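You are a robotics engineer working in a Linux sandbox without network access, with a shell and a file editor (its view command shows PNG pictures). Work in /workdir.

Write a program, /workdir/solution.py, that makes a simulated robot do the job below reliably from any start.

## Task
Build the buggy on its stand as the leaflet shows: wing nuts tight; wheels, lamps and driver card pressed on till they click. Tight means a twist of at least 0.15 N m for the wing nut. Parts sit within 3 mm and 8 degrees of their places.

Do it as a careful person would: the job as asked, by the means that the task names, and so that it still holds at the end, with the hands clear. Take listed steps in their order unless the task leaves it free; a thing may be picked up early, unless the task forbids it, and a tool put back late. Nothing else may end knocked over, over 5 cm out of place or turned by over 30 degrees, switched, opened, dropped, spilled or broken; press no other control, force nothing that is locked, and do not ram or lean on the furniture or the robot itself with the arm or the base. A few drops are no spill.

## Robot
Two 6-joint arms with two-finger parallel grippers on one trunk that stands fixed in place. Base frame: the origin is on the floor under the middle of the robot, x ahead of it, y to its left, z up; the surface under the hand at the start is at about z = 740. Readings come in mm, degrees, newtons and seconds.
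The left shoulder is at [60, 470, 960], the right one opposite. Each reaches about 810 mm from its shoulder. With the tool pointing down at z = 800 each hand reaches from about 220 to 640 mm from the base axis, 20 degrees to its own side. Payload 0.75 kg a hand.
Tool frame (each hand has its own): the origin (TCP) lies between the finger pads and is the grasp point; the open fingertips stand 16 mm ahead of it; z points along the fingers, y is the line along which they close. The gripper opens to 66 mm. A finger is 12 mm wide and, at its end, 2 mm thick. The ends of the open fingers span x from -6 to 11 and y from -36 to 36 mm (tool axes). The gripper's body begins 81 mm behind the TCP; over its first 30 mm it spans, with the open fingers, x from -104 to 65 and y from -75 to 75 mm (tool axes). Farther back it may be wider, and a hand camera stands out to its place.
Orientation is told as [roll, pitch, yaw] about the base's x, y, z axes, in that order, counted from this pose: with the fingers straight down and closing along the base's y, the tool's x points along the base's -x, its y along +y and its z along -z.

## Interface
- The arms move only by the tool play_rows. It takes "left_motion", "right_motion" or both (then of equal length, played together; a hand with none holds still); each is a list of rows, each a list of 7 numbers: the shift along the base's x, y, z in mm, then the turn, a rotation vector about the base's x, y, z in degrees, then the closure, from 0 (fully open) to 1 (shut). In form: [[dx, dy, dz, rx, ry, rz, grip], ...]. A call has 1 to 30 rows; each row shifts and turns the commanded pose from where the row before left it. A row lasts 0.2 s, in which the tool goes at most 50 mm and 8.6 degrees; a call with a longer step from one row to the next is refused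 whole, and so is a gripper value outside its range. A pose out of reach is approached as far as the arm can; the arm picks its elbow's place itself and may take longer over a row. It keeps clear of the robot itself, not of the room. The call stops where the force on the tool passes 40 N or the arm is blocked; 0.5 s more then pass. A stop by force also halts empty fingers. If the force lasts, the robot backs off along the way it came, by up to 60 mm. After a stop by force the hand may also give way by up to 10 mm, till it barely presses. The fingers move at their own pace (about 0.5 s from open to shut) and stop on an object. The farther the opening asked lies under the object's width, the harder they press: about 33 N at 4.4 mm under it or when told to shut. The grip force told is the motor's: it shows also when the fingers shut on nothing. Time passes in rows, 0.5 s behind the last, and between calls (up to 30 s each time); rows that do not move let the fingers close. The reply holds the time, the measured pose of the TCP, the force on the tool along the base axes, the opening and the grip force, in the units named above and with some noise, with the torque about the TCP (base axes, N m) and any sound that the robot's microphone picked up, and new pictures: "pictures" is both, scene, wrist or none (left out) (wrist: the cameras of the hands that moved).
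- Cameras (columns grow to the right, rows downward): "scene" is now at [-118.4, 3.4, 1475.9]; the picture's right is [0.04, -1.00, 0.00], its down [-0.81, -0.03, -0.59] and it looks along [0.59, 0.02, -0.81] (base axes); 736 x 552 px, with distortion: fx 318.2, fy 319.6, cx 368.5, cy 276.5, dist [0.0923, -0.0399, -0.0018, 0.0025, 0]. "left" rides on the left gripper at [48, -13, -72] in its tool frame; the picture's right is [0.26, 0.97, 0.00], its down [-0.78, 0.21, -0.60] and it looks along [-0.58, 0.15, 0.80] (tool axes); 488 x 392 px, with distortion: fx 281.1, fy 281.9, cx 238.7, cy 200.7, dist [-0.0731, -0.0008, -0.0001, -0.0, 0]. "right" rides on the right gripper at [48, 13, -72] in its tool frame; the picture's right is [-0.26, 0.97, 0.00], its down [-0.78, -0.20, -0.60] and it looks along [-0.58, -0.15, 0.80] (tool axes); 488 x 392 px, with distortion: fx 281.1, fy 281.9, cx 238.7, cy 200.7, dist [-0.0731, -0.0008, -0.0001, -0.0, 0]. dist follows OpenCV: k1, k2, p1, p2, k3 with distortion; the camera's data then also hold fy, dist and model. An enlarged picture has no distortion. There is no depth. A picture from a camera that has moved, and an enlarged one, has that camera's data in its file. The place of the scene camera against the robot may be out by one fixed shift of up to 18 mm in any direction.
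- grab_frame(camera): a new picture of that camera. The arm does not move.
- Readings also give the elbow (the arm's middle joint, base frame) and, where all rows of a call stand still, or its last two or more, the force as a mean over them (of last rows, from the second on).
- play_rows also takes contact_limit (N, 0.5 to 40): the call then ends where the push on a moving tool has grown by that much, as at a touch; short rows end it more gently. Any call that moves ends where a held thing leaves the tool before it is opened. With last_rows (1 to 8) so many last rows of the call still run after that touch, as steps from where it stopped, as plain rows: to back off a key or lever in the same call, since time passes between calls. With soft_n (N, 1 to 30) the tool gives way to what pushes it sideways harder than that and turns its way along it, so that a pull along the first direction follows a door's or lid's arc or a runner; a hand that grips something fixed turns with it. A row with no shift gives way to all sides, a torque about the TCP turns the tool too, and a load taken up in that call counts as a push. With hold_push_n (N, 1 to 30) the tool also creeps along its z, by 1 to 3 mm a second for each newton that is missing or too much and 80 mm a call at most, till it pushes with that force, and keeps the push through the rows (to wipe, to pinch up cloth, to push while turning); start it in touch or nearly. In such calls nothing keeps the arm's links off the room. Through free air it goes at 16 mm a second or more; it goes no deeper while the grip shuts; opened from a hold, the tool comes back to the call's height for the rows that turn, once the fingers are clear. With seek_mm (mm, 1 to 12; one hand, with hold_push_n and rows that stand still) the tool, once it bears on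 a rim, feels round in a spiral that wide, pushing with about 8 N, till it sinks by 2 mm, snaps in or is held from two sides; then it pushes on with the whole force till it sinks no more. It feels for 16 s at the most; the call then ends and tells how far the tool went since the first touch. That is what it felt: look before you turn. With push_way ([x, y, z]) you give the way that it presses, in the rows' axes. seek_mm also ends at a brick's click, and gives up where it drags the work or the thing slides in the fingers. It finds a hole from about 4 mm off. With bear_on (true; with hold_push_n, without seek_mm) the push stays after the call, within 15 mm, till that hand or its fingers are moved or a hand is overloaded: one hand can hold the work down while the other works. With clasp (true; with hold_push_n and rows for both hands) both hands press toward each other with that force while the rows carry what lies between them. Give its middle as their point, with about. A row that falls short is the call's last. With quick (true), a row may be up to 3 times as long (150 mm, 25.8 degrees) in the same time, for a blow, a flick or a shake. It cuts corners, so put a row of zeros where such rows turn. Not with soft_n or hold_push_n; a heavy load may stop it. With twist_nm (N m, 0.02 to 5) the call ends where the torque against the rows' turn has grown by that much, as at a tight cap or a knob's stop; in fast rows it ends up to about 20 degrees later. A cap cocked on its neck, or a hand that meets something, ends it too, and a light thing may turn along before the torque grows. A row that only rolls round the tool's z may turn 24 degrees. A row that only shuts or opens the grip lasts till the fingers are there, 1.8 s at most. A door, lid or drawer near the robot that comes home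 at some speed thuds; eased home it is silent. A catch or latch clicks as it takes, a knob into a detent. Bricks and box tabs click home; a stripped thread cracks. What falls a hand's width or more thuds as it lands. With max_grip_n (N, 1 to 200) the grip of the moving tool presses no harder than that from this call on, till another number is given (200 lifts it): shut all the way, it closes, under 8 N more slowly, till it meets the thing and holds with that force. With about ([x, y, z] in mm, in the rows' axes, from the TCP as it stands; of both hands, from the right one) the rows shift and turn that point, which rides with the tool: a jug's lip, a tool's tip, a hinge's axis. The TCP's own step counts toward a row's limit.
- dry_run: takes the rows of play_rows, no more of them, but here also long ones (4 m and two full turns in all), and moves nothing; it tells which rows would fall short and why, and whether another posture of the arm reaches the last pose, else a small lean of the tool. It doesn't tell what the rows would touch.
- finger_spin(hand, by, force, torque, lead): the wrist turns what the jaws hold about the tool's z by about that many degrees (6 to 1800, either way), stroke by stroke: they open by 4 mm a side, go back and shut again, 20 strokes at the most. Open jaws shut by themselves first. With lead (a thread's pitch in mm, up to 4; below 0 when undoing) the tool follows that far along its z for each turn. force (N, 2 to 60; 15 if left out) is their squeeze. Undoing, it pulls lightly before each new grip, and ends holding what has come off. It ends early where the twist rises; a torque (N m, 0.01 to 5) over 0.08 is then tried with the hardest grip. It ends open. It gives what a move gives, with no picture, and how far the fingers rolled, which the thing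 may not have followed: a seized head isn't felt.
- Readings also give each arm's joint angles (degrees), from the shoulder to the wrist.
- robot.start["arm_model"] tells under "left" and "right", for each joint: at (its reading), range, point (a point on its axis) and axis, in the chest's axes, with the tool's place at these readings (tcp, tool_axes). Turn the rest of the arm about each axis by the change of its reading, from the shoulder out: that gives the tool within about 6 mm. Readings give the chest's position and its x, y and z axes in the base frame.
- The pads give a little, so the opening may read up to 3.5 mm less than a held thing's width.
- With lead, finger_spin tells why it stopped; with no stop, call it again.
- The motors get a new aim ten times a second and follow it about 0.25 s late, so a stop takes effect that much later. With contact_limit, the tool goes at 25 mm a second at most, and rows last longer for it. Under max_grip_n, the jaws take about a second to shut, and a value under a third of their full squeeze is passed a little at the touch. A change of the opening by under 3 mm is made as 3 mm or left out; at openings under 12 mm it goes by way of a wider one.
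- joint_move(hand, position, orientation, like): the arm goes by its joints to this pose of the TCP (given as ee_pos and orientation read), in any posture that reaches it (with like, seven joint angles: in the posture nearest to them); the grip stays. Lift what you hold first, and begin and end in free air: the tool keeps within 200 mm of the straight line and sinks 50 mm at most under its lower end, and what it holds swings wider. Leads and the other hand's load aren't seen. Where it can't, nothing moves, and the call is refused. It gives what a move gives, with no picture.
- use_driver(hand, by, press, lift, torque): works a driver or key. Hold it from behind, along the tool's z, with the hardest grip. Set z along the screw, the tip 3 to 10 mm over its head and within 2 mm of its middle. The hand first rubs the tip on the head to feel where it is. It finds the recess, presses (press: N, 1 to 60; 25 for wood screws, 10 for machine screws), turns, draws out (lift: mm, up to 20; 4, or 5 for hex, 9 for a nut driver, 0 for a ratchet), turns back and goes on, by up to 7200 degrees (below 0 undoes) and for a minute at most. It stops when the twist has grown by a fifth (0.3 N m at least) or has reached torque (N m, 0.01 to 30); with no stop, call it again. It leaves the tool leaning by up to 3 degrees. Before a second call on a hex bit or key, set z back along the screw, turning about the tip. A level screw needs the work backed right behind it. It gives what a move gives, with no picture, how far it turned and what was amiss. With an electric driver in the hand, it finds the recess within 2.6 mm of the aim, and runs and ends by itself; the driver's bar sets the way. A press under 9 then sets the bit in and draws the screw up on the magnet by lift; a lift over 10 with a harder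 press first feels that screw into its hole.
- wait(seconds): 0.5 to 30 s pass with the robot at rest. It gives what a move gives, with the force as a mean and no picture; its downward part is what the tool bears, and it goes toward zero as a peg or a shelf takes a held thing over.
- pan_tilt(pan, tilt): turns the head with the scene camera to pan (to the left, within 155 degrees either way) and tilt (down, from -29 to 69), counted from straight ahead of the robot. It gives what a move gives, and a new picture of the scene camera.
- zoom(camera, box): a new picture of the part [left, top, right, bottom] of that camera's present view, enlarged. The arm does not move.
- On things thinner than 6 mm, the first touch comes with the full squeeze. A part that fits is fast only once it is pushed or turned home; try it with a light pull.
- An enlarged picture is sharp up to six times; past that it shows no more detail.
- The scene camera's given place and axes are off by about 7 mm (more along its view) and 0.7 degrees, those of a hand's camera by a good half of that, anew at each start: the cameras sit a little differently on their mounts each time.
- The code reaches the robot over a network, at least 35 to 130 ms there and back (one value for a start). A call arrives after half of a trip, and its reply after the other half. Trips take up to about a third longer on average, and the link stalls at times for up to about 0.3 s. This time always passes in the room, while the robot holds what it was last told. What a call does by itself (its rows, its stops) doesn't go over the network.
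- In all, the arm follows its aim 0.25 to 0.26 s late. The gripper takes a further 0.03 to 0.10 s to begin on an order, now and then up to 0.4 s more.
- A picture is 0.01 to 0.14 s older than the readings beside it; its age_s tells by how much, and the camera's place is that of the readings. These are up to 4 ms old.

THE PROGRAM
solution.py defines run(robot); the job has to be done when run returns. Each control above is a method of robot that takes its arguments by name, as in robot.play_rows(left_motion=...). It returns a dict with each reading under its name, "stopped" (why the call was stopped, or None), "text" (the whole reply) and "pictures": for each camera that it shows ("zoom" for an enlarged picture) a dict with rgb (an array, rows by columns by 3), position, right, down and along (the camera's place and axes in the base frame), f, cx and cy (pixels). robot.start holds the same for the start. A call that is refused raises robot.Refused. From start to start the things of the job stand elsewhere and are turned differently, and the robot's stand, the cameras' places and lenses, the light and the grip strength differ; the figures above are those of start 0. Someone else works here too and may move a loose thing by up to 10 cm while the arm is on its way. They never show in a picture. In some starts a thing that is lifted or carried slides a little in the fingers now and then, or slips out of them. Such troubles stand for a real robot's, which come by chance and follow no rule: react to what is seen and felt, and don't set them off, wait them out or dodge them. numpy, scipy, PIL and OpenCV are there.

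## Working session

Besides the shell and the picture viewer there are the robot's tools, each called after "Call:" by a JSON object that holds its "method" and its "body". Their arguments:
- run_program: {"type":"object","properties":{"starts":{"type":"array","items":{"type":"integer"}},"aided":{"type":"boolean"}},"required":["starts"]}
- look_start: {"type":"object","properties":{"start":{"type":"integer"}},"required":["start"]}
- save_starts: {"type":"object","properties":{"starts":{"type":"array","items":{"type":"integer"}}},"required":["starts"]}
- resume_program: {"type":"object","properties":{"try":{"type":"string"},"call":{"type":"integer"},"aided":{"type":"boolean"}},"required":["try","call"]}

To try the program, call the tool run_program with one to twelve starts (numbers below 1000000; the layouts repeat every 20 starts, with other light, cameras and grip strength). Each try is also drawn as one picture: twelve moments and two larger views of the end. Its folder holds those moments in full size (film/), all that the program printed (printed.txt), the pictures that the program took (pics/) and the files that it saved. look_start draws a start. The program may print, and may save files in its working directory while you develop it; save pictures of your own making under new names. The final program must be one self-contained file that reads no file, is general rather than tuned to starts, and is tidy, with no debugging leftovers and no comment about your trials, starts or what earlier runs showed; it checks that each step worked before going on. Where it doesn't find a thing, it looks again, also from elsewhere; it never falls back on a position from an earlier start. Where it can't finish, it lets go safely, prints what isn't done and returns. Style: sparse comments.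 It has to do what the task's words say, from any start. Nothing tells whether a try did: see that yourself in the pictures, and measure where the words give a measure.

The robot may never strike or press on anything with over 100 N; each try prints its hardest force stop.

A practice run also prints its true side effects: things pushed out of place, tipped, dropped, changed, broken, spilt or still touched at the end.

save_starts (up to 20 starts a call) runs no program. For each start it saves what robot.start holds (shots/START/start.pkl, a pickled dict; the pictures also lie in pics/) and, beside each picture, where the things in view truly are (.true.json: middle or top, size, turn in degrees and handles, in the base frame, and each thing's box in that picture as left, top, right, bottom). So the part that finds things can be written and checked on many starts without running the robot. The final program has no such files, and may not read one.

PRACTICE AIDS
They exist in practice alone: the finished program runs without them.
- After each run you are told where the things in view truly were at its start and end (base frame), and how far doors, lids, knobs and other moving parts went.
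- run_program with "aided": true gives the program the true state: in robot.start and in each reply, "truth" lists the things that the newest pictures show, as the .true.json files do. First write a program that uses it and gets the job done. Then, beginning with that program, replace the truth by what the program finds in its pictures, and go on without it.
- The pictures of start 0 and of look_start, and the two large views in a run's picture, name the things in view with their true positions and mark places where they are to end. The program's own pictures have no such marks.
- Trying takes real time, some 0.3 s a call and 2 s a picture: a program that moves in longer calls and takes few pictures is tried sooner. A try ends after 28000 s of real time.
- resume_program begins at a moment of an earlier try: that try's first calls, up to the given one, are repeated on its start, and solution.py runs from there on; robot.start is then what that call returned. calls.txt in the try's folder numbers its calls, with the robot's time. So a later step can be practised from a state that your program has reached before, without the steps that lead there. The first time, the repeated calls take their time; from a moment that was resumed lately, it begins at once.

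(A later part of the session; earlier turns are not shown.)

```bash
cd /workdir && cat src/50_find.py src/60_plan.py
```

```text
# ---------------------------------------------------------------- finding things

def tones(rgb):
    return np.log(np.asarray(rgb, np.float32) + np.float32(BLACK)) @ TONE.T.astype(np.float32)


def mosaic(pics):
    """One view from enlarged pictures that the same camera took without moving."""
    f = max(p['f'] for p in pics)
    spans = [(f / p['f'], vec(p['cx'], p['cy']), vec(*p['rgb'].shape[1::-1])) for p in pics]
    centre = np.max([c * k for k, c, _ in spans], 0)
    size = tuple(int(n) for n in centre + np.max([(wh - c) * k for k, c, wh in spans], 0))
    rgb, valid = np.zeros(size[::-1] + (3,), np.uint8), np.zeros(size[::-1], np.uint8)
    for p, (k, c, _) in zip(pics, spans):
        A = np.c_[np.eye(2) * k, centre - c * k]
        here = cv2.warpAffine(np.ones(p['rgb'].shape[:2], np.uint8), A, size, flags=cv2.INTER_NEAREST) > 0
        rgb[here] = cv2.warpAffine(np.ascontiguousarray(p['rgb']), A, size, borderMode=cv2.BORDER_REPLICATE)[here]
        valid[here] = 1
    view = View(dict(pics[0], rgb=rgb, f=f, cx=centre[0], cy=centre[1]))
    view.valid = valid
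    return view


def mat_pose(view):
    """The board's pose in the frame of the view, from the largest blue patch; None if there is no such patch."""
    tone = tones(view.smooth)
    blue = (tone[..., 1] < -0.2) & (np.abs(tone[..., 2]) < 0.25 * -tone[..., 1])
    blue = cv2.morphologyEx(blue.astype(np.uint8), cv2.MORPH_OPEN, np.ones((3, 3), np.uint8))
    outlines = cv2.findContours(blue, cv2.RETR_EXTERNAL, cv2.CHAIN_APPROX_SIMPLE)[0]
    if not outlines:
        return None
    P = view.on_level(max(outlines, key=cv2.contourArea)[:, 0].astype(float), MAT_HEIGHT)
    centre, size, yaw = cv2.minAreaRect(P[:, :2].astype(np.float32))
    if np.abs(np.sort(size) / (2 * MAT) - 1).max() > 0.15:
        return None
    return pose((*centre, MAT_HEIGHT), rot(Z * ((yaw + (90 if size[0] > size[1] else 0) + 90) % 180 - 90)))


def heights(things, xy, sign=1):
    """The level of the things' top (or, with sign -1, underside) at these places."""
    eye = vec(*xy.mean(0), sign * 1e6)
    rays = np.c_[xy, np.zeros(len(xy))] - eye
    rays /= np.linalg.norm(rays, axis=1)[:, None]
    return eye[2] + rays[:, 2] * cast(things, eye, rays)[0]


def lying(kind, rest, at, yaw):
    return pose(at, about_z(yaw)) @ kind.rests[rest]


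def settle(kind, T, things):
    """The pose in which a part let go near T comes to lie on the things, and whether it lies on one level."""
    centre = apply(T, kind.shape.solids[0].centre)
    rest = max(kind.rests, key=lambda R: R[2, :3] @ T[2, :3])
    up = T[:3, :3] @ rest[2, :3]
    T = motion(np.r_[0, 0, 0, unit(np.cross(up, Z)) * angle(up, Z)], centre) @ T
    T = shifted(T, -Z * apply(T, kind.shape.points)[:, 2].min())
    if kind is MAST and T[2, 2] > 0.9:
        return T, True
    t = np.arange(-kind.shape.radius, kind.shape.radius, 1.5)
    xy = np.stack(np.meshgrid(t, t), -1).reshape(-1, 2) + apply(T, kind.shape.centre)[:2]
    under = heights([(kind.shape, T)], xy, -1)
    xy, under = xy[under < 1e3], under[under < 1e3]
    floor = np.maximum(heights(things, xy), TABLE_Z)
    rise, arms = floor - under, xy - centre[:2]
    low = floor[under < 1.5]
    if np.ptp(low) < 0.5 and rise.max() < low.max() + 0.1:
        return shifted(T, Z * low.max()), True
    best = linprog([1, 0, 0], -np.c_[np.ones(len(xy)), arms], -rise, bounds=[(None, None), (-0.3, 0.3), (-0.3, 0.3)]).x
    return motion(np.r_[0, 0, best[0], best[2] / RAD, -best[1] / RAD, 0], centre * (1, 1, 0)) @ T, False


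def leeway(kind, level, shift, turn):
    """How a part at rest may differ from its pose."""
    tip = 2.0 if kind in (NUT, CARD, MAST) else 0.15
    return spread((shift, shift, 0.1), (tip, tip, turn)) if level else spread((shift, shift, 1.0), (2.5, 2.5, turn))


class Finder:
    """Tells parts in a view by their colours, against the things that are already known."""

    def __init__(self, view, known, near, radius):
        self.view, self.known, self.maps = view, list(known), {}
        scale = view.f / norm(view.T[:3, 3] - near)
        self.step = step = max(1, int(scale / 0.62))
        self.scale = scale / step
        self.tone = tones(view.smooth[::step, ::step])
        self.uv = np.stack(np.meshgrid(np.arange(0, view.w, step), np.arange(0, view.h, step)), -1).astype(float)
        size = self.tone.shape[:2]
        self.rays = view.rays(self.uv.reshape(-1, 2))
        self.depth, colour, who = cast(self.known, view.T[:3, 3], self.rays)
        colour[who < 0] = TABLE
        expect = tones(colour).reshape(*size, 3)
        seen = (view.valid[::step, ::step] > 0) & (who >= 0).reshape(size)
        self.floor = view.on_level(self.uv.reshape(-1, 2), 0).reshape(*size, 3)
        self.field = (self.rays[:, 2] < -0.2).reshape(size) & (np.linalg.norm(self.floor[..., :2] - near[:2], axis=-1) < radius)
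        flats = [seen & (np.abs(colour - c).sum(1) < 1).reshape(size) for c in (BLUE, TABLE)]
        off, rim = self.tone - expect, (np.abs(self.floor[..., :2]) < MAT + 45).all(-1)
        casts = [np.median(off[m & rim], 0) for m in flats if (m & rim).sum() > 200] or [np.zeros(3)]
        self.tone -= casts[-1]
        expect[flats[0]] += casts[0] - casts[-1]
        off = self.tone - expect
        plain = ((flats[0] | flats[1]) & (np.abs(off) < (0.4, 0.1, 0.07)).all(-1)).astype(np.float32)
        self.tone[..., 0] -= cv2.blur(off[..., 0] * plain, (61, 61)) / (cv2.blur(plain, (61, 61)) + 0.02)
        self.usual = np.zeros(size, np.float32)
        for shift in ((0, 0), (1, 0), (-1, 0), (0, 1), (0, -1)):
            off = self.tone - np.roll(expect, shift, (0, 1))
            shade = np.clip(-off[..., 0], 0, None)
            width = np.where(flats[0] | flats[1], 1.0, 2.0)
            misfit = (off[..., 1] ** 2 / (0.07 + 0.1 * shade) ** 2 + off[..., 2] ** 2 / 0.05 ** 2) / width ** 2
            light = 12 / width ** 2 * np.exp(-0.5 * (off[..., 0] / 0.07 / width) ** 2) + 0.4 * np.exp(-(shade / 0.8) ** 2) * (shade > 0)
            self.usual = np.maximum(self.usual, light * np.exp(-0.5 * misfit))
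        self.usual[~seen] = 1.0

    def likeness(self, colour):
        """For each pixel, the chance that it shows this colour and not what is known to be there."""
        key = tuple(colour)
        if key not in self.maps:
            want = tones(colour * 0.85)
            width = vec(0.38, 0.1, 0.06) + vec(0, 0.2, 0.14) * norm(want[1:])
            self.maps[key] = np.exp((self.tone - want) ** 2 @ (-0.5 / width ** 2).astype(np.float32))
        return self.maps[key] / (self.maps[key] + self.usual + 0.04)

    def stencil(self, kind, T):
        """Points on the seen side of a part, with their colours, and points just outside its outline."""
        eye, centre, r = self.view.T[:3, 3], apply(T, kind.shape.centre), kind.shape.radius + 5
        ahead = unit(centre - eye)
        u = unit(np.cross(ahead, self.view.T[:3, 0]))
        gap = max(1.2, r / 22)
        t = np.arange(-r, r, gap)
        plane = (centre + t[:, None, None] * u + t[:, None] * np.cross(ahead, u)).reshape(-1, 3)
        rays = (plane - eye) / np.linalg.norm(plane - eye, axis=1)[:, None]
        dist, colour, who = cast([(kind.shape, T)], eye, rays, shade=0)
        away = cv2.distanceTransform((who < 0).reshape(len(t), -1).astype(np.uint8), cv2.DIST_L2, 3).ravel() * gap
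        inner, outer = np.nonzero((who == 0) & (colour.max(1) > 30))[0], np.nonzero((away > 2) & (away < 2.3 + 1.3 * gap))[0]
        inner, outer = [i[np.linspace(0, len(i) - 1, min(n, len(i))).astype(int)] for i, n in ((inner, 80), (outer, 50))]
        return eye + rays[inner] * dist[inner, None], colour[inner], plane[outer]

    def layers(self, kind):
        colours = np.unique([s.colour for s in kind.shape.solids if s.colour.max() > 30], axis=0)
        stack = np.array([self.likeness(c) for c in colours])
        blend = np.minimum(1, stack.sum(0))
        return colours, np.concatenate([0.88 * stack + 0.12 * blend, [1 - blend]])

    def match(self, layers, inner, colour, outer):
        """How well stencils, given as points in the world, lie on the picture: 1 at best."""
        colours, stack = layers
        which = np.r_[np.abs(colour[:, None] - colours).sum(2).argmin(1), np.full(outer.shape[-2], len(colours))]
        uv = np.rint(self.view.project(np.concatenate([inner, outer], -2))[0] / self.step).astype(int)
        value = stack[which, np.clip(uv[..., 1], 0, stack.shape[1] - 1), np.clip(uv[..., 0], 0, stack.shape[2] - 1)]
        members = which[:, None] == np.arange(len(stack))
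        counts = members.sum(0)
        means = value @ members / np.maximum(counts, 1)
        return np.exp(np.log(0.05 + means[..., :-1]) @ counts[:-1] / max(len(colour), 1)) * (0.25 + 0.75 * means[..., -1] ** 2)

    def spots(self, kind, layers, count):
        """Pixels where the body of such a part may be."""
        x, y = apply(inv(dict(self.known)[TABLE_TOP]), self.floor).transpose(2, 0, 1)[:2]
        reach = (x > -MAT[0] - 55) & (x < MAT[0] + np.where(abs(y) > 270, 130, 35)) & (abs(y) < MAT[1] + 200)
        reach = self.field & (reach | (np.abs(self.floor[..., :2]) < MAT + 20).all(-1))
        r = int(kind.shape.radius * self.scale)
        colours, stack = layers
        share = (self.stencil(kind, kind.rests[-1])[1][:, None] == colours).all(2).mean(0)
        tint = np.exp(sum(w * np.log(cv2.blur(layer, (r | 1,) * 2) + 0.01) for w, layer in zip(share, stack)))
        tint = cv2.GaussianBlur((tint * cv2.blur(stack[-1], (4 * r | 1,) * 2) ** 3).astype(np.float32), (0, 0), r / 4) * reach
        size = np.sort(kind.shape.his[0] - kind.shape.los[0])[1] * self.scale
        body, found = cv2.blur(1 - stack[-1], (int(0.6 * size) | 1,) * 2), []
        body[(self.uv / self.step % max(1, round(size / 7))).any(-1)] = 0
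        for _ in range(count + 7):
            away = np.linalg.norm(self.uv - self.uv.reshape(-1, 2)[tint.argmax()], axis=-1) / self.step
            here = (away < r + 2) & (body > 0.3) & reach
            found.append(self.uv[here][np.argsort(-body[here])[:150]])
            tint[away < r + 2] = 0
        return np.concatenate(found)

    def guesses(self, kind, layers, uv):
        """The likeliest poses for a part of this kind, best first."""
        found, eye = [], self.view.T[:3, 3]
        for rest, R in enumerate(kind.rests):
            height = apply(R, kind.shape.solids[0].centre)[2]
            floor = np.maximum(heights(self.known[:1], self.view.on_level(uv, height)[:, :2]), TABLE_Z).clip(max=0)
            at = self.view.on_level(uv, height + floor) - Z * height
            if kind is MAST and R[2, 2] > 0.9:
                at = MAST_HOLDER[None]
            bearing = np.arctan2(at[:, 1] - eye[1], at[:, 0] - eye[0])
            middle = np.argsort(bearing)[len(at) // 2]
            spins = Rotation.from_rotvec(np.outer(bearing[middle] - bearing, Z)).as_matrix()
            upright = [S for S in kind.twins if R[2, :3] @ S[:3, :3] @ R[2, :3] > 0.99]
            for yaw in np.arange(0, 360 / len(upright), 15 if kind.shape.radius < 40 else 7.5):
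                inner, colour, outer = self.stencil(kind, lying(kind, rest, at[middle], yaw))
                value = self.match(layers, (inner - at[middle]) @ spins + at[:, None], colour,
                                   (outer - at[middle]) @ spins + at[:, None])
                if kind in (BAR, BUMPER) and rest == 2:
                    # Only the board's edge can prop a plank up.
                    value *= abs((np.abs(at[:, :2]) - MAT).max(1) - 6) < 8
                for _ in range(5):
                    i = value.argmax()
                    found.append((value[i], rest, at[i], yaw + (bearing[i] - bearing[middle]) / RAD))
                    value[np.linalg.norm(at - at[i], axis=1) < 14] = 0
        found.sort(key=lambda g: -g[0])
        return [(v, lying(kind, rest, at, yaw)) for v, rest, at, yaw in found if v > max(0.15, 0.4 * found[0][0])]

    def judge(self, kind, layers, T):
        """How sure it is that a part lies near T, and the pose that fits best."""
        eye = self.view.T[:3, 3]
        steps = np.linspace(-1, 1, 17)
        for size in (0.3, 0.3, 0.12):
            S, level = settle(kind, T, self.known)
            old, new = apply(T, kind.shape.centre), apply(S, kind.shape.centre)
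            centre = old + (old - eye) * (new[2] - old[2]) / (old[2] - eye[2])
            T = shifted(S, centre - new)
            inner, colour, outer = self.stencil(kind, T)
            best, reach = np.zeros(3), size * (kind.shape.radius + 5)
            for way in [vec(*a[:2] * reach, 0) for a in T[:3, :3].T if abs(a[2]) < 0.8] + [Z * 10]:
                moves = best + np.outer(steps, way)
                spins = Rotation.from_rotvec(np.outer(-moves[:, 2] * RAD, Z)).as_matrix()
                at = centre + moves[:, None] * (1, 1, 0)
                value = self.match(layers, (inner - centre) @ spins + at, colour, (outer - centre) @ spins + at)
                best = moves[(value - 0.01 * steps ** 2).argmax()]
            T = motion(vec(*best[:2], 0, 0, 0, best[2]), centre) @ T
        T, level = settle(kind, T, self.known)
        fit = track([self.view], [(kind.shape, T)], self.known, apply(T, kind.shape.centre), leeway(kind, level, 1.5, 5), 120)
        T = fit.M @ T
        return math.sqrt(self.match(layers, *self.stencil(kind, T)) * (0.2 + 0.8 * fit.quality)), T

    def take(self, kind, T):
        """Counts a found part among the known things."""
        self.known.append((kind.shape, T))
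        covered = cast([(kind.shape, T)], self.view.T[:3, 3], self.rays)[2].reshape(self.usual.shape) == 0
        self.usual[cv2.dilate(covered.astype(np.uint8), np.ones((3, 3), np.uint8)) > 0] = 8

    def find(self, kind, count, but=(), least=0.45):
        """The poses of up to `count` parts of this kind, the surest first, but none at the points given."""
        layers = self.layers(kind)
        uv = self.spots(kind, layers, count + len(but))
        guesses = self.guesses(kind, layers, uv) if len(uv) else []
        judged, apart = [], max(14.0, 0.7 * kind.shape.radius)
        taken = list(but) + [apply(T, shape.centre) for shape, T in self.known if shape is kind.shape]
        while guesses and len(judged) < count + 3:
            spot = apply(guesses[0][1], kind.shape.centre)
            here = [norm(apply(T, kind.shape.centre) - spot) < apart for _, T in guesses]
            rivals = []
            for (value, T), same in zip(guesses, here):
                if same and value > 0.65 * guesses[0][0] and len(rivals) < 6 and all(kind.turn(T, U) > 20 for U in rivals):
                    rivals.append(T)
            judged.append(max((self.judge(kind, layers, T) for T in rivals), key=lambda j: j[0]))
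            guesses = [g for g, same in zip(guesses, here) if not same]
        found = []
        self.last = getattr(self, 'last', [])  #dev
        for sure, T in sorted(judged, key=lambda j: -j[0]):
            centre = apply(T, kind.shape.centre)
            if len(found) < count and sure > least and all(norm(centre - p) > 0.8 * apart for p in taken):
                self.take(kind, T)
                found.append(T)
                taken.append(centre)
                self.last.append((kind.name, sure))  #dev
            elif sure > 0.42: self.last.append(('_', sure))  #dev
        return found
# ---------------------------------------------------------------- planning

# What stands round the board: the leaflet, the cloth and the wall; and the robot's own trunk, in the base frame.
ROOM = Shape([box(200, 400, -290, 290, TABLE_Z, 320, WHITE), box(130, 400, -650, -450, TABLE_Z, 50, TEAL),
              box(-400, 500, 670, 800, TABLE_Z, 800, WHITE)])
TRUNK = Shape([box(-300, 180, -650, 650, 700, 835, DARK)] + [rod((60, 470 * s), 85, 835, 1000, DARK) for s in BOTH])
REGRASP = 5.0
# The share of the usual margins that is still asked for once a part is in the hand.
HELD = 0.3


class Grasps:
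    """All the ways to pinch a kind of part: tool poses in the part's frame, widths and costs."""
    made = {}

    def __init__(self, kind):
        poses, widths, costs = [], [], []
        for point, axis, width, past in kind.pinches:
            first = unit(np.cross(axis, X if abs(axis[2]) > 0.9 else Z))
            for y in (axis, -axis):
                for R in turns(axis, 7.5):
                    R = np.array([np.cross(y, R @ first), y, R @ first]).T
                    G = pose(point - R @ (TIP - Z * past), R)
                    if clearance(apply(G, hand_points(width + 1)), [(kind.shape, np.eye(4))], HAND_SLACK * 0.3) > 0:
                        aside = norm(point - kind.shape.solids[0].centre) / kind.shape.radius
                        poses.append(G)
                        widths.append(width)
                        end_on = 0 if kind.axis is None else (R[:, 2] @ kind.axis) ** 2 + 4 * (axis @ kind.axis) ** 2
                        flimsy = 1.5 * (3 - past) if kind is MAST else 4.0 * (np.abs(axis).max() < 0.99)
                        if kind is CARD and axis is Y:
                            flimsy = 1.2 * max(0, 4.5 - past * abs(R[0, 2]) - 5 * abs(R[0, 0])) ** 2
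                        costs.append(2 * aside ** 2 + end_on + flimsy)
        self.G, self.width, self.cost = np.array(poses), np.array(widths), np.array(costs)

    @classmethod
    def of(cls, kind):
        if kind not in cls.made:
            cls.made[kind] = cls(kind)
        return cls.made[kind]


def strain(arm, T, spare=1.0):
    """How awkward these tool poses are for an arm: infinite where it cannot take them with so much to spare."""
    q, d = inverse(arm.side, arm.board @ T)
    sight = -(T[..., 2, :3] @ unit(TIP - LENS))
    cost = (np.maximum(d - 545, 0) / 24) ** 2 + (np.maximum(0.8 - sight, 0) / 0.2) ** 2 + 1.5 * (1 + T[..., 2, 2])
    cost += (np.maximum(25 - q[..., 4], 0) / 8) ** 2 + (np.maximum(abs(q[..., 5]) - 110, 0) / 50) ** 2
    return np.where(within(q, d, np.multiply.outer(spare, vec(6, 2.5, 4, 20, 6, 17)), 603 - 6 * spare), cost, np.inf)


def off_ground(T, floor):
    """Whether the fingertips and the palm's corners stay over a flat."""
    corners = np.r_[PALM.points, [(x, y, 16) for x in (-1, 9) for y in (-5, 5)]]
    return (T[..., 2, :3] @ corners.T + T[..., 2, 3:]).min(-1) > floor


class Stance:
    """A tool pose at a part, with the opening and the way by which the empty fingers come or go."""

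    def __init__(self, T, opening, back, room):
        self.T, self.opening, self.back = T, opening, back
        self.cost = 0.35 * (4 - room) ** 1.5 + 2 * max(0, 1.6 - room)
        self.room = room  #dev


def stance(arm, T, width, own, things, way=None, travel=8.0, spare=1.0):
    """The roomiest stance at tool pose T, or None. The part, held, moves `travel` against `way` from there."""
    def room(U, opening, against):
        return clearance(apply(U, hand_points(opening)), against, HAND_SLACK * spare, 4)

    carried = shifted(T, -travel * (-Z if way is None else way))
    least = min(room(T, width + 5, things), 4 if way is None else room(carried, width + 1, things))
    if least < 0.7 * spare or not np.isfinite(strain(arm, carried, spare)):
        return None
    for opening in (min(width + 16, WIDE), min(width + 10, WIDE), width + 5):
        if opening > width + 5 and room(T, opening, things) < least - 0.7:
            continue
        for back in (Z, unit(Z - T[:3, 2]), -T[:3, 2]):
            if all(room(shifted(T, back * d), opening, things * (d > 0) + own) > spare for d in (0, 7, 16, 30)):
                return Stance(T, opening, back, least)
    return None


class Leg:
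    """One carry: the arm takes the part as at `take` and leaves it at the pose `to` as at `leave`."""

    def __init__(self, arm, width, take, leave, to, last, cost):
        self.arm, self.width, self.take, self.leave, self.to, self.last, self.cost = arm, width, take, leave, to, last, cost


def free_spots(kind, things):
    """Poses in which a part can be set down on the mat."""
    spots = [vec(x, y, 0) for x, ys in ((-133, (0, 60, 130, 210, 300)), (-60, (95, 180, 280, 370)), (20, (110, 190, 270)))
             for y in {s * y for y in ys for s in BOTH}]
    found = []
    for rest, R in enumerate(kind.rests[:kind.steady]):
        upright = [S for S in kind.twins if R[2, :3] @ S[:3, :3] @ R[2, :3] > 0.99]
        outline = apply(R, kind.outline)
        outline = outline[outline[:, 2] < outline[:, 2].min() + 12] * (1, 1, 0) + Z * 6
        for at in spots:
            roomy = clearance((at + Z * 6)[None], things, 0, 99) > kind.shape.radius + 12
            for yaw in np.arange(0, 360 / len(upright), 15):
                P = apply(pose(at, about_z(yaw)), outline)
                if (np.abs(P[:, :2]) < MAT - 3).all() and (roomy or clearance(P, things) > 5.9):
                    found.append(lying(kind, rest, at, yaw))
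    return np.array(found).reshape(-1, 4, 4)


class Planner:
    """Finds the easiest way to bring a part from `start` to one of the goals, by regrasps if need be.

    An entry is one grasp by one arm at one place. Node 0 is the start, node 1 the goals, the others are spots on the mat.
    With `held`, a grasp and its width, the part is in the first arm's hand.
    """
    SKEWS = [(0, 0)] + [(tilt, twist) for tilt in (0, 8, -8, 16, -16) for twist in (0, 12, -12, 24, -24) if tilt or twist]

    def __init__(self, kind, arms, things, held=None, shun=lambda arm, T, node: 0, spare=1.0):
        self.kind, self.arms, self.things, self.held, self.shun = kind, arms, things, held, shun
        table = Grasps.of(kind)
        self.G, self.width, self.extra, self.spare = table.G, table.width, table.cost, np.full(len(table.G), spare)
        if held:
            self.G, self.width = np.r_[self.G, [held[0]]], np.r_[self.width, held[1]]
            self.extra, self.spare = np.r_[self.extra, 0], np.r_[self.spare, HELD]
        self.places, self.rows, self.seen = [], [], {}

    def grasps(self, k, skew):
        """A hand may come askew to a light part, which turns as the fingers shut."""
        tilt, twist = self.SKEWS[skew]
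        G = self.G[k] @ motion(vec(0, 0, 0, tilt, 0, twist), TIP)
        G[..., :3, 3] -= G[..., :3, 2] * self.width[k][..., None] / 2 * abs(tilt) * RAD
        return G

    def add(self, poses, nodes, floor, skew=0):
        twins, count = self.kind.twins, len(self.G)
        poses, nodes = np.repeat(poses, len(twins), 0) @ np.tile(twins, (len(poses), 1, 1)), np.repeat(nodes, len(twins))
        levels, group = np.unique(poses[:, 2].round(3), axis=0, return_inverse=True)
        G, (tilt, twist) = self.grasps(np.arange(count), skew), self.SKEWS[skew]
        for j in range(len(levels)):
            i = np.nonzero(group.ravel() == j)[0]
            k = np.nonzero(off_ground(poses[i[0]] @ G, floor))[0]
            for a, arm in enumerate(self.arms):
                cost = strain(arm, poses[i, None] @ G[k], self.spare[k]) + self.extra[k] / 2
                cost += (skew > 0) + (tilt / 8) ** 2 + 0.7 * (twist / 12) ** 2
                cost += np.select([nodes[i, None] > 1, nodes[i, None] > 0], [REGRASP / 2, 1.5 * (1 + G[k, :3, 2] @ poses[i[0], 2, :3])])
                ii, kk = np.nonzero(np.isfinite(cost) & ~(bool(self.held and a) & (k == count - 1)))
                self.rows.append(np.c_[len(self.places) + i[ii], nodes[i[ii]], a * count + k[kk], cost[ii, kk], ii * 0 + skew])
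        self.places.extend(poses)

    def check(self, row):
        place, node, (a, k) = self.places[int(row[0])], int(row[1]), divmod(int(row[2]), len(self.G))
        T = place @ self.grasps(k, int(row[4]))
        key = (a, node, self.spare[k], *T[:3].round(1).ravel())
        if key not in self.seen:
            entry = self.entry if node == 1 else (None, 8)
            self.seen[key] = stance(self.arms[a], T, self.width[k], [(self.kind.shape, place)], self.things, *entry, self.spare[k])
        return self.seen[key]

    def solve(self, best):
        """The first leg of the best chain of entries, unless `best` is better. Stances are checked as they come up."""
        E = np.concatenate(self.rows)
        node, key, cost = E[:, 1].astype(int), E[:, 2].astype(int), E[:, 3].copy()
        checked = (node == 0) & bool(self.held)
        for turn in range(400):
            path, total = cheapest(node, key, cost)
            todo = [i for i in path if not checked[i]]
            if not path or best and total >= best.cost:
                break
            if not todo:
                a, k = divmod(key[path[0]], len(self.G))
                leg = Leg(self.arms[a], self.width[k], None if self.held else self.check(E[path[0]]), self.check(E[path[1]]),
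                          self.places[int(E[path[1], 0])], len(path) == 2, total)
                leg.skew = inv(self.G[k]) @ self.grasps(k, int(E[path[0], 4]))
                leg.info = [(self.arms[key[i] // len(self.G)].name[0], round(cost[i], 1), E[i]) for i in path], self.places, self.G  #dev
                return leg
            near = [0.02 * turn if node[i] < 2 else 1e-6 for i in todo]
            alike = [np.nonzero((node == node[i]) & ~checked & (abs(cost - cost[i]) < 1e-6 + d))[0] for i, d in zip(todo, near)]
            for i in np.unique(np.concatenate(alike)):
                s, checked[i] = self.check(E[i]), True
                cost[i] += np.inf if s is None else s.cost + self.shun(self.arms[key[i] // len(self.G)], s.T, node[i])
        return best

    def plan(self, start, goals, way=-Z, travel=0.0):
        self.entry = way, travel + 3
        self.add(np.array(goals), np.ones(len(goals)), 0)
        if self.held:
            self.rows.append(np.array([[0, 0, len(self.G) - 1, 0, 0]]))
        else:
            self.add(start[None], np.zeros(1), TABLE_Z)
        best = self.solve(None)
        if best is None or best.cost > REGRASP + 3:
            spots = free_spots(self.kind, self.things)
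            self.add(spots, np.arange(len(spots)) + 2, 1.0)
            best = self.solve(best)
        if not self.held and (best is None or best.take.cost + float(strain(best.arm, best.take.T)) > 5):
            for skew in range(1, len(self.SKEWS)):
                self.add(start[None], np.zeros(1), TABLE_Z, skew)
            best = self.solve(best)
        return best


def cheapest(node, key, cost):
    """The cheapest chain of entries from node 0 to node 1; entries with the same key are joined by a carry."""
    value = np.full(max(node.max(initial=0), 1) + 1, np.inf)
    value[1] = 0
    for _ in range(3 if len(value) > 2 else 1):
        onward = np.full(key.max(initial=0) + 1, np.inf)
        landing = np.where(node > 0, cost + value[node], np.inf)
        np.minimum.at(onward, key, landing)
        leaving = cost + onward[key]
        value[:] = np.inf
        np.minimum.at(value, node, leaving)
        value[1] = 0
    path, at = [], 0
    while at != 1 and np.isfinite(value[0]) and len(path) < 6:
        i = np.where(node == at, leaving, np.inf).argmin()
        j = np.where(key == key[i], landing, np.inf).argmin()
        path, at = path + [i, j], node[j]
    return path, value[0]
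```

```bash
cd /workdir && cat src/70_arm.py src/75_cell.py
```

```text
# ---------------------------------------------------------------- the arms

class Trouble(Exception):
    """A step cannot go on as it was planned."""


class Bearings:
    """A Kalman filter for the board's pose and for what each arm's readings miss."""
    ARM = np.r_[1.2, 1.2, 1.5, 2.5, 2.5, 2.5, 3, 3, 4, 0.7, 0.7, 0.7, 0.5, 1.2, 0.4, 2, 2, 2]
    DRIFT = vec(0.5, 0.5, 0.5, 0.15, 0.15, 0.15)

    def __init__(self, board):
        self.start, self.x = board, np.zeros(54)
        self.P = np.diag(np.r_[10, 10, 6, 0.5, 0.5, 1, self.ARM, self.DRIFT, self.ARM, self.DRIFT] ** 2)

    def own(self, side):
        return np.arange(24) + (6 if side > 0 else 30)

    def board(self, x=None):
        return motion((self.x if x is None else x)[:6], self.start[:3, 3]) @ self.start

    def tool(self, side, q, x=None):
        """The true tool pose on the board at these joint readings."""
        e = (self.x if x is None else x)[self.own(side)]
        upper, fore = math.sin((q[1] + CROOK) * RAD), math.sin((q[1] + q[2]) * RAD)
        sag = np.r_[0, e[12] * (upper + 0.6 * fore - 1), e[13] * (fore - 0.9), e[14] * forward(side, q)[1][2, 3:5] / RAD / HAND, 0]
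        T = shifted(forward(side, q + e[:6] + sag)[0], e[15:18]) @ pose(e[6:9], rot(e[9:12]))
        return inv(self.board(x)) @ motion(e[18:], T[:3, 3]) @ T

    def drift(self, side, way):
        """Forgets the local part of an arm's error as its joints travel."""
        i, keep = self.own(side)[18:], math.exp(-way / 30)
        self.x[i] *= keep
        self.P[i] *= keep
        self.P[:, i] *= keep
        self.P[i, i] += (1 - keep ** 2) * self.DRIFT ** 2

    def jolt(self, shift):
        self.P[[0, 1, 5], [0, 1, 5]] += vec(shift, shift, shift / 5) ** 2

    def shift(self, board):
        self.x[:6] = between(self.start, board)
        self.jolt(3)

    def doubt(self, side, q, about):
        """How the tool's pose about a point depends on the state, and its covariance."""
        T, H = self.tool(side, q), np.zeros((6, 54))
        for i in np.r_[:6, self.own(side)]:
            H[:, i] = between(T, self.tool(side, q, self.x + 0.01 * np.eye(54)[i]), about) / 0.01
        return H, H @ self.P @ H.T

    def learn(self, H, before, change, after):
        gain = self.P @ H.T @ np.linalg.inv(before)
        self.x += gain @ change
        self.P += gain @ (after - before) @ gain.T


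class Play:
    """Each joint rests anywhere within its band round its aim less its lead; both are learnt as the arm moves."""
    SCATTER = vec(0.06, 0.14, 0.12, 0.05, 0.06, 0.1)

    def __init__(self, side):
        self.side, self.x = side, vec(0, 0, 0, 0, 0, 0, 0.31, 0.76, 0.45, 0.1, 0.1, 0.3)
        self.P = np.diag(vec(0.08, 0.25, 0.15, 0.08, 0.1, 0.1, 0.06, 0.15, 0.1, 0.04, 0.04, 0.08) ** 2)

    @property
    def band(self):
        return np.maximum(self.x[6:], (0.27, 0.4, 0.25, 0.05, 0.05, 0.1))

    def lead(self, q):
        upper, fore = math.sin((q[1] + CROOK) * RAD), math.sin((q[1] + q[2]) * RAD)
        return self.x[:6] - vec(0, 0.83 * upper + 0.5 * fore, 0.52 * fore, 0, 0, 0)

    def rest(self, q, aim):
        middle = aim - self.lead(q)
        return np.clip(q, middle - self.band, middle + self.band)

    def aims(self, q, aim, path):
        """The aims that lead the joints from q through a path."""
        found = []
        for goal in path:
            share = np.clip((goal - q) / self.SCATTER, -1, 1)
            band = np.clip(np.sign(share) * (aim - q - self.lead(q)), self.band, self.band + 0.35)
            aim = goal + (aim - q) * (1 - abs(share)) + self.lead(goal) * abs(share) + band * share
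            q = self.rest(q, aim)
            found.append(aim)
        return found

    def learn(self, before, aims, after):
        q, way, gone, edge = before, np.zeros(6), np.zeros(6), aims[-1].copy()
        for aim in aims:
            step = self.rest(q, aim) - q
            moved = abs(step) > 1e-6
            gone = np.where(step * way < 0, 0, gone) + abs(step)
            q, way, edge = q + step, np.where(moved, np.sign(step), way), np.where(moved, aim, edge)
        self.P[:6, :6] += np.diag(self.SCATTER ** 2) * min(1.5, 0.03 + 0.04 * norm((after - before)[:5]))
        i = np.nonzero(gone > 2 * self.SCATTER)[0]
        H = np.c_[np.eye(6), np.diag(way)][i]
        # The arm's own solution for a pose is a little off in its turn.
        S = 0.18 * np.linalg.pinv(forward(self.side, after)[1], 1e-3)[i, 3:]
        C = np.linalg.inv(H @ self.P @ H.T + S @ S.T + np.diag(self.SCATTER[i] ** 2))
        miss = (edge - after - self.lead(after) - way * self.band)[i]
        gain = self.P @ H.T @ C / max(1, miss @ C @ miss / 20)
        self.x += gain @ miss
        self.P -= gain @ H @ self.P


def line(A, B, pace, turn=6.0):
    """Poses from A to B, in steps of no more than `pace` mm and `turn` degrees."""
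    d = between(A, B)
    n = int(max(norm(d[:3]) / pace, norm(d[3:]) / turn)) + 1
    return [motion(d * (k + 1) / n, A[:3, 3]) @ A for k in range(n)]


class Arm:
    """One arm with its gripper and camera. Tool poses are true poses on the board unless they are readings or aims."""

    def __init__(self, cell, name, side):
        self.cell, self.name, self.side, self.play = cell, name, side, Play(side)
        self.aim = self.q = self.mount = self.part = self.grasp = self.taken = self.braced = None
        self.closure, self.width, self.synced, self.parked = 0.0, 0.0, False, False

    def hear(self, reply):
        angles = Rotation.from_euler('xyz', reply[self.name + '_orientation'], degrees=True)
        self.read = pose(reply[self.name + '_ee_pos'], angles.as_matrix() @ DOWN)
        q = inverse(self.side, self.read)[0]
        if self.q is not None and self.cell.bearings:
            self.cell.bearings.drift(self.side, norm((q - self.q) * (1, 1, 1, 1, 1, 0.3)))
        self.q, self.opening = q, reply[self.name + '_grip_width']
        self.force, self.moment = vec(*reply[self.name + '_contact_force']), vec(*reply[self.name + '_moment'])

    @property
    def board(self):
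        return self.cell.bearings.board()

    @property
    def tool(self):
        return self.cell.bearings.tool(self.side, self.q)

    @property
    def load(self):
        """The pose of the part in the hand."""
        return self.tool @ inv(self.grasp)

    def joints(self, T):
        """The joint readings at which the tool is at T."""
        read = self.board @ T
        for _ in range(3):
            q = inverse(self.side, read)[0]
            read = forward(self.side, q)[0] @ inv(self.cell.bearings.tool(self.side, q)) @ T
        return inverse(self.side, read)[0]

    def body(self, T=None):
        """The hand, and what it holds, as things."""
        T = self.tool if T is None else T
        held = [(self.part.kind.shape, T @ inv(self.grasp))] if self.part else []
        return finger_things(T, max(self.opening, self.width if self.part else 0)) + held

    def send(self, aims, free=True, turn=8.4, **options):
        """Plays rows through these aims. Returns the reason for a stop, if there was one."""
        poses = [self.aim]
        for T in aims:
            poses += line(poses[-1], T, 48, turn)
        for k in range(0, len(poses) - 1, 30):
            piece, before = poses[k:k + 31], self.q
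            rows = [[*map(float, between(A, B)), self.closure] for A, B in zip(piece, piece[1:])]
            reply = self.cell.call('play_rows', pictures='none', **{self.name + '_motion': rows}, **options)
            self.aim, self.parked = piece[-1], False
            dev.move(self, before, piece, free, options)  #dev
            if reply['stopped']:
                for arm in self.cell.arms:
                    arm.sync()
            if self.part and self.opening < self.width - 5.5:
                part, self.part = self.part, None
                part.T = settle(part.kind, self.load, self.cell.things(part))[0]
                raise Trouble(f'the {part.kind.name} slipped out of the fingers')
            if reply['stopped']:
                return reply['stopped']
            if free:
                self.play.learn(before, list(inverse(self.side, np.array(piece[1:]))[0]), self.q)
        return None

    def follow(self, path, **options):
        aims = self.play.aims(self.q, inverse(self.side, self.aim)[0], path)
        return self.send([forward(self.side, np.clip(q, *LIMITS.T - vec(2, -2)[:, None]))[0] for q in aims], **options)

    def sync(self):
        """Gives the arm a known aim, near where it stands."""
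        if not self.synced:
            self.aim = forward(self.side, self.q + self.play.lead(self.q))[0]
            angles = Rotation.from_matrix(self.aim[:3, :3] @ DOWN).as_euler('xyz', degrees=True)
            place = dict(position=self.aim[:3, 3].tolist(), orientation=angles.tolist())
            self.synced = not self.cell.call('joint_move', hand=self.name, **place)['stopped']

    def glide(self, *goals, pace=12.0, **options):
        """Goes straight through these poses."""
        poses = [self.tool]
        for T in goals:
            poses += line(poses[-1], T, pace)
        return self.follow([self.joints(T) for T in poses[1:]], **options)

    def steps(self, corners):
        path = []
        for a, b in zip(corners, corners[1:]):
            d = forward(self.side, (a + b) / 2)[1] @ (b - a)
            n = math.ceil(max(norm(d[:3]) / 40, norm(d[3:]) / 7.2, 1e-6))
            path += [a + (b - a) * (k + 1) / n for k in range(n)]
        return path

    def route(self, goal, things):
        """Joint readings from here to a goal, as high over the things as need be."""
        points = hand_points(max(self.opening, WIDE * (1 - self.closure)))[::2]
        if self.part:
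            points = np.r_[points, apply(inv(self.grasp), self.part.kind.outline)]

        def room(q):
            return clearance(apply(self.cell.bearings.tool(self.side, q), points), things, 0, 22)

        best, first, last = None, room(self.q), room(goal)
        for lift in (0, 4, 8, 13, 19, 26):
            up = vec(0, -lift, 0, 0, lift, 0)
            path = self.steps([self.q, np.clip(self.q + up, *LIMITS.T), np.clip(goal + up, *LIMITS.T), goal])
            gone = np.cumsum([norm((forward(self.side, b)[1] @ (b - a)) * (1, 1, 1, 2, 2, 2)) for a, b in zip([self.q] + path, path)])
            want = np.minimum(21, np.minimum(first - 1 + 0.2 * gone, last - 1 + 0.2 * (gone[-1] - gone)))
            short = max(w - room(q) for w, q in zip(want, path))
            if best is None or short < best[0] - 1:
                best = short, path
            if short <= 0:
                break
        return best[1]

    def travel(self, T):
        """Goes to a pose in free air, clear of everything on the way."""
        other = self.cell.other(self)
        if not other.parked and not other.part and other.braced is None:
            other.park()
        self.go(self.joints(T))

    def go(self, goal):
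        self.sync()
        other = self.cell.other(self)
        if self.cell.bearings:
            path = self.route(goal, self.cell.obstacles() + other.body() + [(PALM, other.tool)])
        else:
            path = self.steps([self.q, goal])
        before = ([self.q] + path)[-2]
        stopped = self.follow(path[:-1] + [before + (goal - before) * k for k in (0.6, 0.9, 1)])
        if stopped:
            raise Trouble(f'the {self.name} arm was stopped: {stopped}')

    def park(self):
        self.go(inverse(self.side, pose((330, 490 * self.side, 1030), DOWN))[0])
        self.parked = True

    def slant(self, at, way, side=1):
        """A way to come to a point, near `way`, on which none of the three big joints stands still or turns back."""
        out = unit((at - apply(inv(self.board), vec(60, 470 * self.side, 960))) * (1, 1, 0))
        axes = np.array([-Z, out, side * np.cross(Z, out)])
        shares = axes @ way
        slant = np.where(abs(shares) < 0.4, 0.4, shares) @ axes
        return slant / (slant @ way)

    def onward(self, shift, slant):
        """The nearest to a shift that the arm can make with no big joint turning back from its way along the slant."""
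        B = self.tool[:3, :3] @ self.read[:3, :3].T @ np.linalg.inv(np.linalg.inv(forward(self.side, self.q)[1])[:3, :3])
        B = B * np.sign(np.linalg.solve(B, slant))
        return B @ nnls(B, shift)[0]

    def creep(self, *shifts, **options):
        """Shifts the aim without turning it, which the arm follows best."""
        R = self.read[:3, :3] @ self.tool[:3, :3].T
        return self.send([shifted(self.aim, R @ d) for d in shifts], **options)

    def roll(self, degrees, pace=22, **options):
        count = int(abs(degrees) / pace) + 1
        return self.send([self.aim @ pose(R=about_z(degrees * (k + 1) / count)) for k in range(count)], False, 24, **options)

    def push(self, force, at):
        """Winds the soft joints up so that the hand, which touches something, pushes with that force at a point."""
        if self.braced is None:
            self.braced = inverse(self.side, self.aim)[0]
        R = self.read[:3, :3] @ self.tool[:3, :3].T
        force, lever = R @ force, R @ (at - self.tool[:3, 3])
        J = forward(self.side, self.q)[1]
        torques = (J[:3].T @ force / RAD + J[3:].T @ np.cross(lever, force)) / 1000
        return self.send([forward(self.side, self.braced + np.clip(torques / STIFFNESS, -6, 6))[0]], free=False)

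    def relax(self):
        if self.braced is not None:
            aim, self.braced = forward(self.side, self.braced)[0], None
            self.send([aim], free=False)

    def rise(self, height=70.0):
        """Lifts the hand straight up out of the things."""
        self.relax()
        short = height - apply(self.tool, TIP)[2]
        if short > 0:
            self.glide(shifted(self.tool, Z * short), pace=8)

    def settle(self, T, back, tolerance=1.1):
        """Brings the fingertips, which have come in against `back`, to their place at T. Returns how far off they are."""
        for tries in range(7):
            off = apply(T, TIP) - apply(self.tool, TIP)
            if norm(off) < tolerance * (1 if tries < 4 else 1.6) or tries == 6:
                return norm(off)
            if norm(np.cross(off, back)) < 0.7 * tolerance and off @ back < 0:
                self.creep(-back * norm(off))
            else:
                self.glide(T)

    def grip(self, opening):
        self.closure = float(np.clip(1 - opening / WIDE, 0, 1))
        parked = self.parked
        self.send([self.aim], free=False)
        self.parked = parked

    def picture(self):
        pic = self.cell.call('zoom', camera=self.name, box=[0, 0, *self.frame])['pictures']['zoom']
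        return View(pic, self.tool @ self.mount)

    def calibrate(self, pic):
        """Finds where the camera sits on the hand, from the fingers in its picture."""
        self.frame = pic['rgb'].shape[1::-1]
        self.mount = inv(self.read) @ camera_pose(pic)
        view, fingers = View(pic, self.mount), finger_things(np.eye(4), self.opening)
        fit = track([view], fingers, [], self.mount[:3, 3], spread(4, 0.6))
        dev.note('mount', self.name, between(np.eye(4), fit.M, self.mount[:3, 3]), fit.quality)  #dev
        if fit.quality > 0.5:
            self.mount = inv(fit.M) @ self.mount

    def look(self):
        """Takes a picture, and learns from the board in it where the hand is."""
        cell, bearings = self.cell, self.cell.bearings
        view = self.picture()
        bearings.drift(self.side, 1.5)
        about = view.T[:3, 3].copy()
        calm, rng, best = bearings.P.copy(), np.random.default_rng(0), None
        for trial, jolt in enumerate((0, 0, 0, 3, 3, 8, 8, 0, 0, 8)):
            bearings.P = calm.copy()
            bearings.jolt(jolt)
            H, doubt = bearings.doubt(self.side, self.q, about)
            fit = track([view], cell.fixed(), cell.things()[2:] + self.body(), about, np.linalg.cholesky(doubt),
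                        z=rng.normal(size=6) * (trial > 0))
            if best is None or fit.quality > best[0].quality + 0.05:
                best = fit, H, doubt, bearings.P
            if fit.quality > 0.45 or fit.points < 40:
                break
        fit, H, doubt, P = best
        dev.note('look', self.name, -between(np.eye(4), fit.M, about), np.sqrt(np.diag(doubt)), fit.quality, fit.points, trial)  #dev
        view.sure = fit.quality > 0.33 and fit.points >= 40
        bearings.P = P if view.sure else calm
        if view.sure:
            bearings.learn(H, doubt, between(view.T, inv(fit.M) @ view.T), fit.cov)
            view.T = self.tool @ self.mount
        return view
# ---------------------------------------------------------------- the workplace

KINDS = [MOTOR, WHEEL, BAR, CARD, LAMP, MAST, BATTERY, BUMPER, NUT]


class Part:
    def __init__(self, kind, T):
        self.kind, self.T, self.seat = kind, T, None

    @property
    def centre(self):
        return apply(self.T, self.kind.shape.centre)


class Cell:
    """The robot, and what is known of the things before it."""

    def __init__(self, robot):
        self.robot, self.bearings, self.chassis, self.table = robot, None, ON_STAND, np.eye(4)
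        self.parts, self.seats, self.clicks = [], make_seats(), 0
        self.failures, self.ghosts, self.landmark = [], [], None
        self.arms = [Arm(self, 'left', 1), Arm(self, 'right', -1)]
        for arm in self.arms:
            arm.hear(robot.start)
            arm.calibrate(robot.start['pictures'][arm.name])

    def call(self, name, **args):
        try:
            reply = getattr(self.robot, name)(**args)
        except self.robot.Refused as refusal:
            dev.count(None)  #dev
            raise Trouble(f'{name} was refused: {refusal}')
        dev.count(reply)  #dev
        self.clicks += any(word in str(reply.get('heard')) for word in ('snap', 'click'))
        if 'left_ee_pos' in reply:
            self.reply = reply  #dev
            for arm in self.arms:
                arm.hear(reply)
                if reply['stopped']:
                    # Any stop makes both arms aim at where they are.
                    arm.aim, arm.synced, arm.braced = arm.read, False, None
        return reply

    def other(self, arm):
        return self.arms[arm is self.arms[0]]

    def fixed(self):
        return [(BOARD, np.eye(4)), (CHASSIS, self.chassis)]

    def things(self, but=None):
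        held = [but] + [arm.part for arm in self.arms]
        return self.fixed() + [(p.kind.shape, p.T) for p in self.parts if p not in held] + [(TABLE_TOP, self.table)]

    def obstacles(self, but=None):
        return self.things(but) + [(ROOM, self.table), (TRUNK, inv(self.bearings.board()))]

    def loose(self, kind):
        return [p for p in self.parts if p.kind is kind and not p.seat]

    def overview(self):
        """A sharp view of the whole board from the head, with both arms out of the way."""
        for arm in self.arms:
            if not arm.parked:
                arm.park()
        for pan, tilt in ((3, 48), (-8, 42), (12, 54)):
            pic = self.call('pan_tilt', pan=pan, tilt=tilt)['pictures']['scene']
            whole = View(pic)
            board = mat_pose(whole)
            if board is not None:
                break
        else:
            raise Trouble('the mat is not to be seen')
        rows = (-225 + np.clip(self.table[0, 3], 0, 35), -9), (215 + max(self.table[0, 3] - 50, 0), 90)
        uv = whole.project(apply(board, [(x, y, z) for x, z in rows for y in (-560, 580)]))[0]
        lo, hi = np.maximum(uv.min(0), 0), np.minimum(uv.max(0), (whole.w, whole.h))
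        size = vec(4 / 3, 1) * max(hi[1] - lo[1], (hi[0] - lo[0]) / 3.8)
        boxes = [np.r_[x, lo[1], x + size[0], min(lo[1] + size[1], whole.h)] for x in np.linspace(lo[0], hi[0] - size[0], 3)]
        view = mosaic([self.call('zoom', camera='scene', box=[int(n) for n in b])['pictures']['zoom'] for b in boxes])
        camera, view.T = view.T, inv(board) @ view.T
        for prior in (spread(6, (0.8, 0.8, 0.6)), spread(2, 0.3)):
            view.T = inv(track([view], self.fixed(), [], vec(0, 0, 0), prior, 900).M) @ view.T
        self.notice(camera @ inv(view.T))
        return view

    def notice(self, board):
        """Takes in where the head sees the board, which may have slid since it last did."""
        if self.bearings is None:
            self.bearings = Bearings(board)
        elif norm(between(self.landmark[0], board) * (1, 1, 0, 0, 0, 4)) > 4:
            dev.note('BOARD SLID', between(self.landmark[0], board))  #dev
            self.bearings.shift(board @ inv(self.landmark[0]) @ self.landmark[1])
            behind = motion(between(np.eye(4), inv(board) @ self.landmark[0]) * (1, 1, 0, 0, 0, 1), vec(0, 0, 0))
            self.table = behind @ self.table
            for part in self.parts:
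                if (abs(part.centre[:2]) > MAT).any():
                    part.T = behind @ part.T
        self.landmark = board, self.bearings.board()

    def slid(self, shift):
        self.landmark = self.landmark[0], self.bearings.board()
        self.notice(self.landmark[0] @ pose(shift))

    def lacking(self, kind):
        return sum(s.kind is kind and not s.part for s in self.seats) - len(self.loose(kind))

    def survey(self):
        """Finds the loose parts anew."""
        view = self.overview()
        before, self.parts = self.parts, [p for p in self.parts if p.seat]
        finder = Finder(view, self.things(), vec(0, 0, 0), 750)
        for kind in KINDS:
            while self.lacking(kind):
                found = finder.find(kind, self.lacking(kind), [p for k, p in self.ghosts if k is kind])
                self.parts += [Part(kind, T) for T in found]
                if not found:
                    break
        # A part that the head does not see may still lie where a hand saw it.
        for part in before:
            others = [p.centre for p in self.parts] + [p for kind, p in self.ghosts if kind is part.kind]
            if self.lacking(part.kind) and not part.seat and all(norm(part.centre - p) > 12 for p in others):
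                self.parts.append(part)
        dev.note('survey', [(n, round(s, 2)) for n, s in getattr(finder, 'last', [])], 'LACKING', [k.name for k in KINDS if self.lacking(k)])  #dev
        dev.snap(view, self.things()[2:], self.fixed(), 'survey')  #dev

    def sweep(self):
        """Looks over the board with the hands' cameras for the parts that the head does not see."""
        for arm in self.arms[::-1]:
            for x, y in ((-150, 150), (-150, 390), (60, 440), (90, 220), (-20, 300), (120, 40)):
                point = vec(x, y * arm.side, 0)
                T = self.vantage(arm, point, 250)[0] if any(map(self.lacking, KINDS)) else None
                if T is not None:
                    arm.travel(T)
                    view = arm.look()
                    finder = Finder(view, self.things() + arm.body(), point, 190)
                    for kind in filter(self.lacking, KINDS):
                        self.parts += [Part(kind, U) for U in finder.find(kind, self.lacking(kind), least=0.55)]
                    dev.note('sweep', point, [(n, round(s, 2)) for n, s in getattr(finder, 'last', [])])  #dev
                    dev.snap(view, self.things()[2:], self.fixed() + arm.body(), 'sweep')  #dev
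        if any(map(self.lacking, KINDS)):
            self.ghosts = []

    def vantage(self, arm, point, far):
        """An easy tool pose from which the hand's camera sees a point at that distance, and its cost."""
        towards = point - inv(arm.board)[:3] @ vec(60, 470 * arm.side, 960, 1)
        bearing, sight = math.atan2(towards[1], towards[0]) / RAD, unit(TIP + Z * 25 - arm.mount[:3, 3])
        found = []
        for yaw in (bearing, bearing - 45, bearing + 45):
            for lean in (0, 15, 30, 45, 60):
                for roll in (0, 45, -45, 90, -90, 160):
                    R = about_z(yaw) @ about_y(-lean) @ DOWN @ about_z(roll)
                    T = pose(point - R @ (arm.mount[:3, 3] + sight * far), R)
                    found.append((float(strain(arm, T)) + norm(between(arm.tool, T)[3:]) / 150, len(found), T))
        for cost, _, T in sorted(found):
            if np.isfinite(cost) and clearance(apply(T, hand_points(WIDE)), self.obstacles(), 0, 20) > 15:
                return T, cost
        return None, np.inf

    def orient(self, arm):
        """Lets an arm find its bearings by the chassis."""
        for far in (260, 200, 320):
            T = self.vantage(arm, apply(self.chassis, vec(-40, 0, 0)), far)[0]
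            if T is not None:
                arm.travel(T)
                if arm.look().sure and arm.look().sure:
                    return
        raise Trouble(f'the {arm.name} hand does not see the chassis')
```

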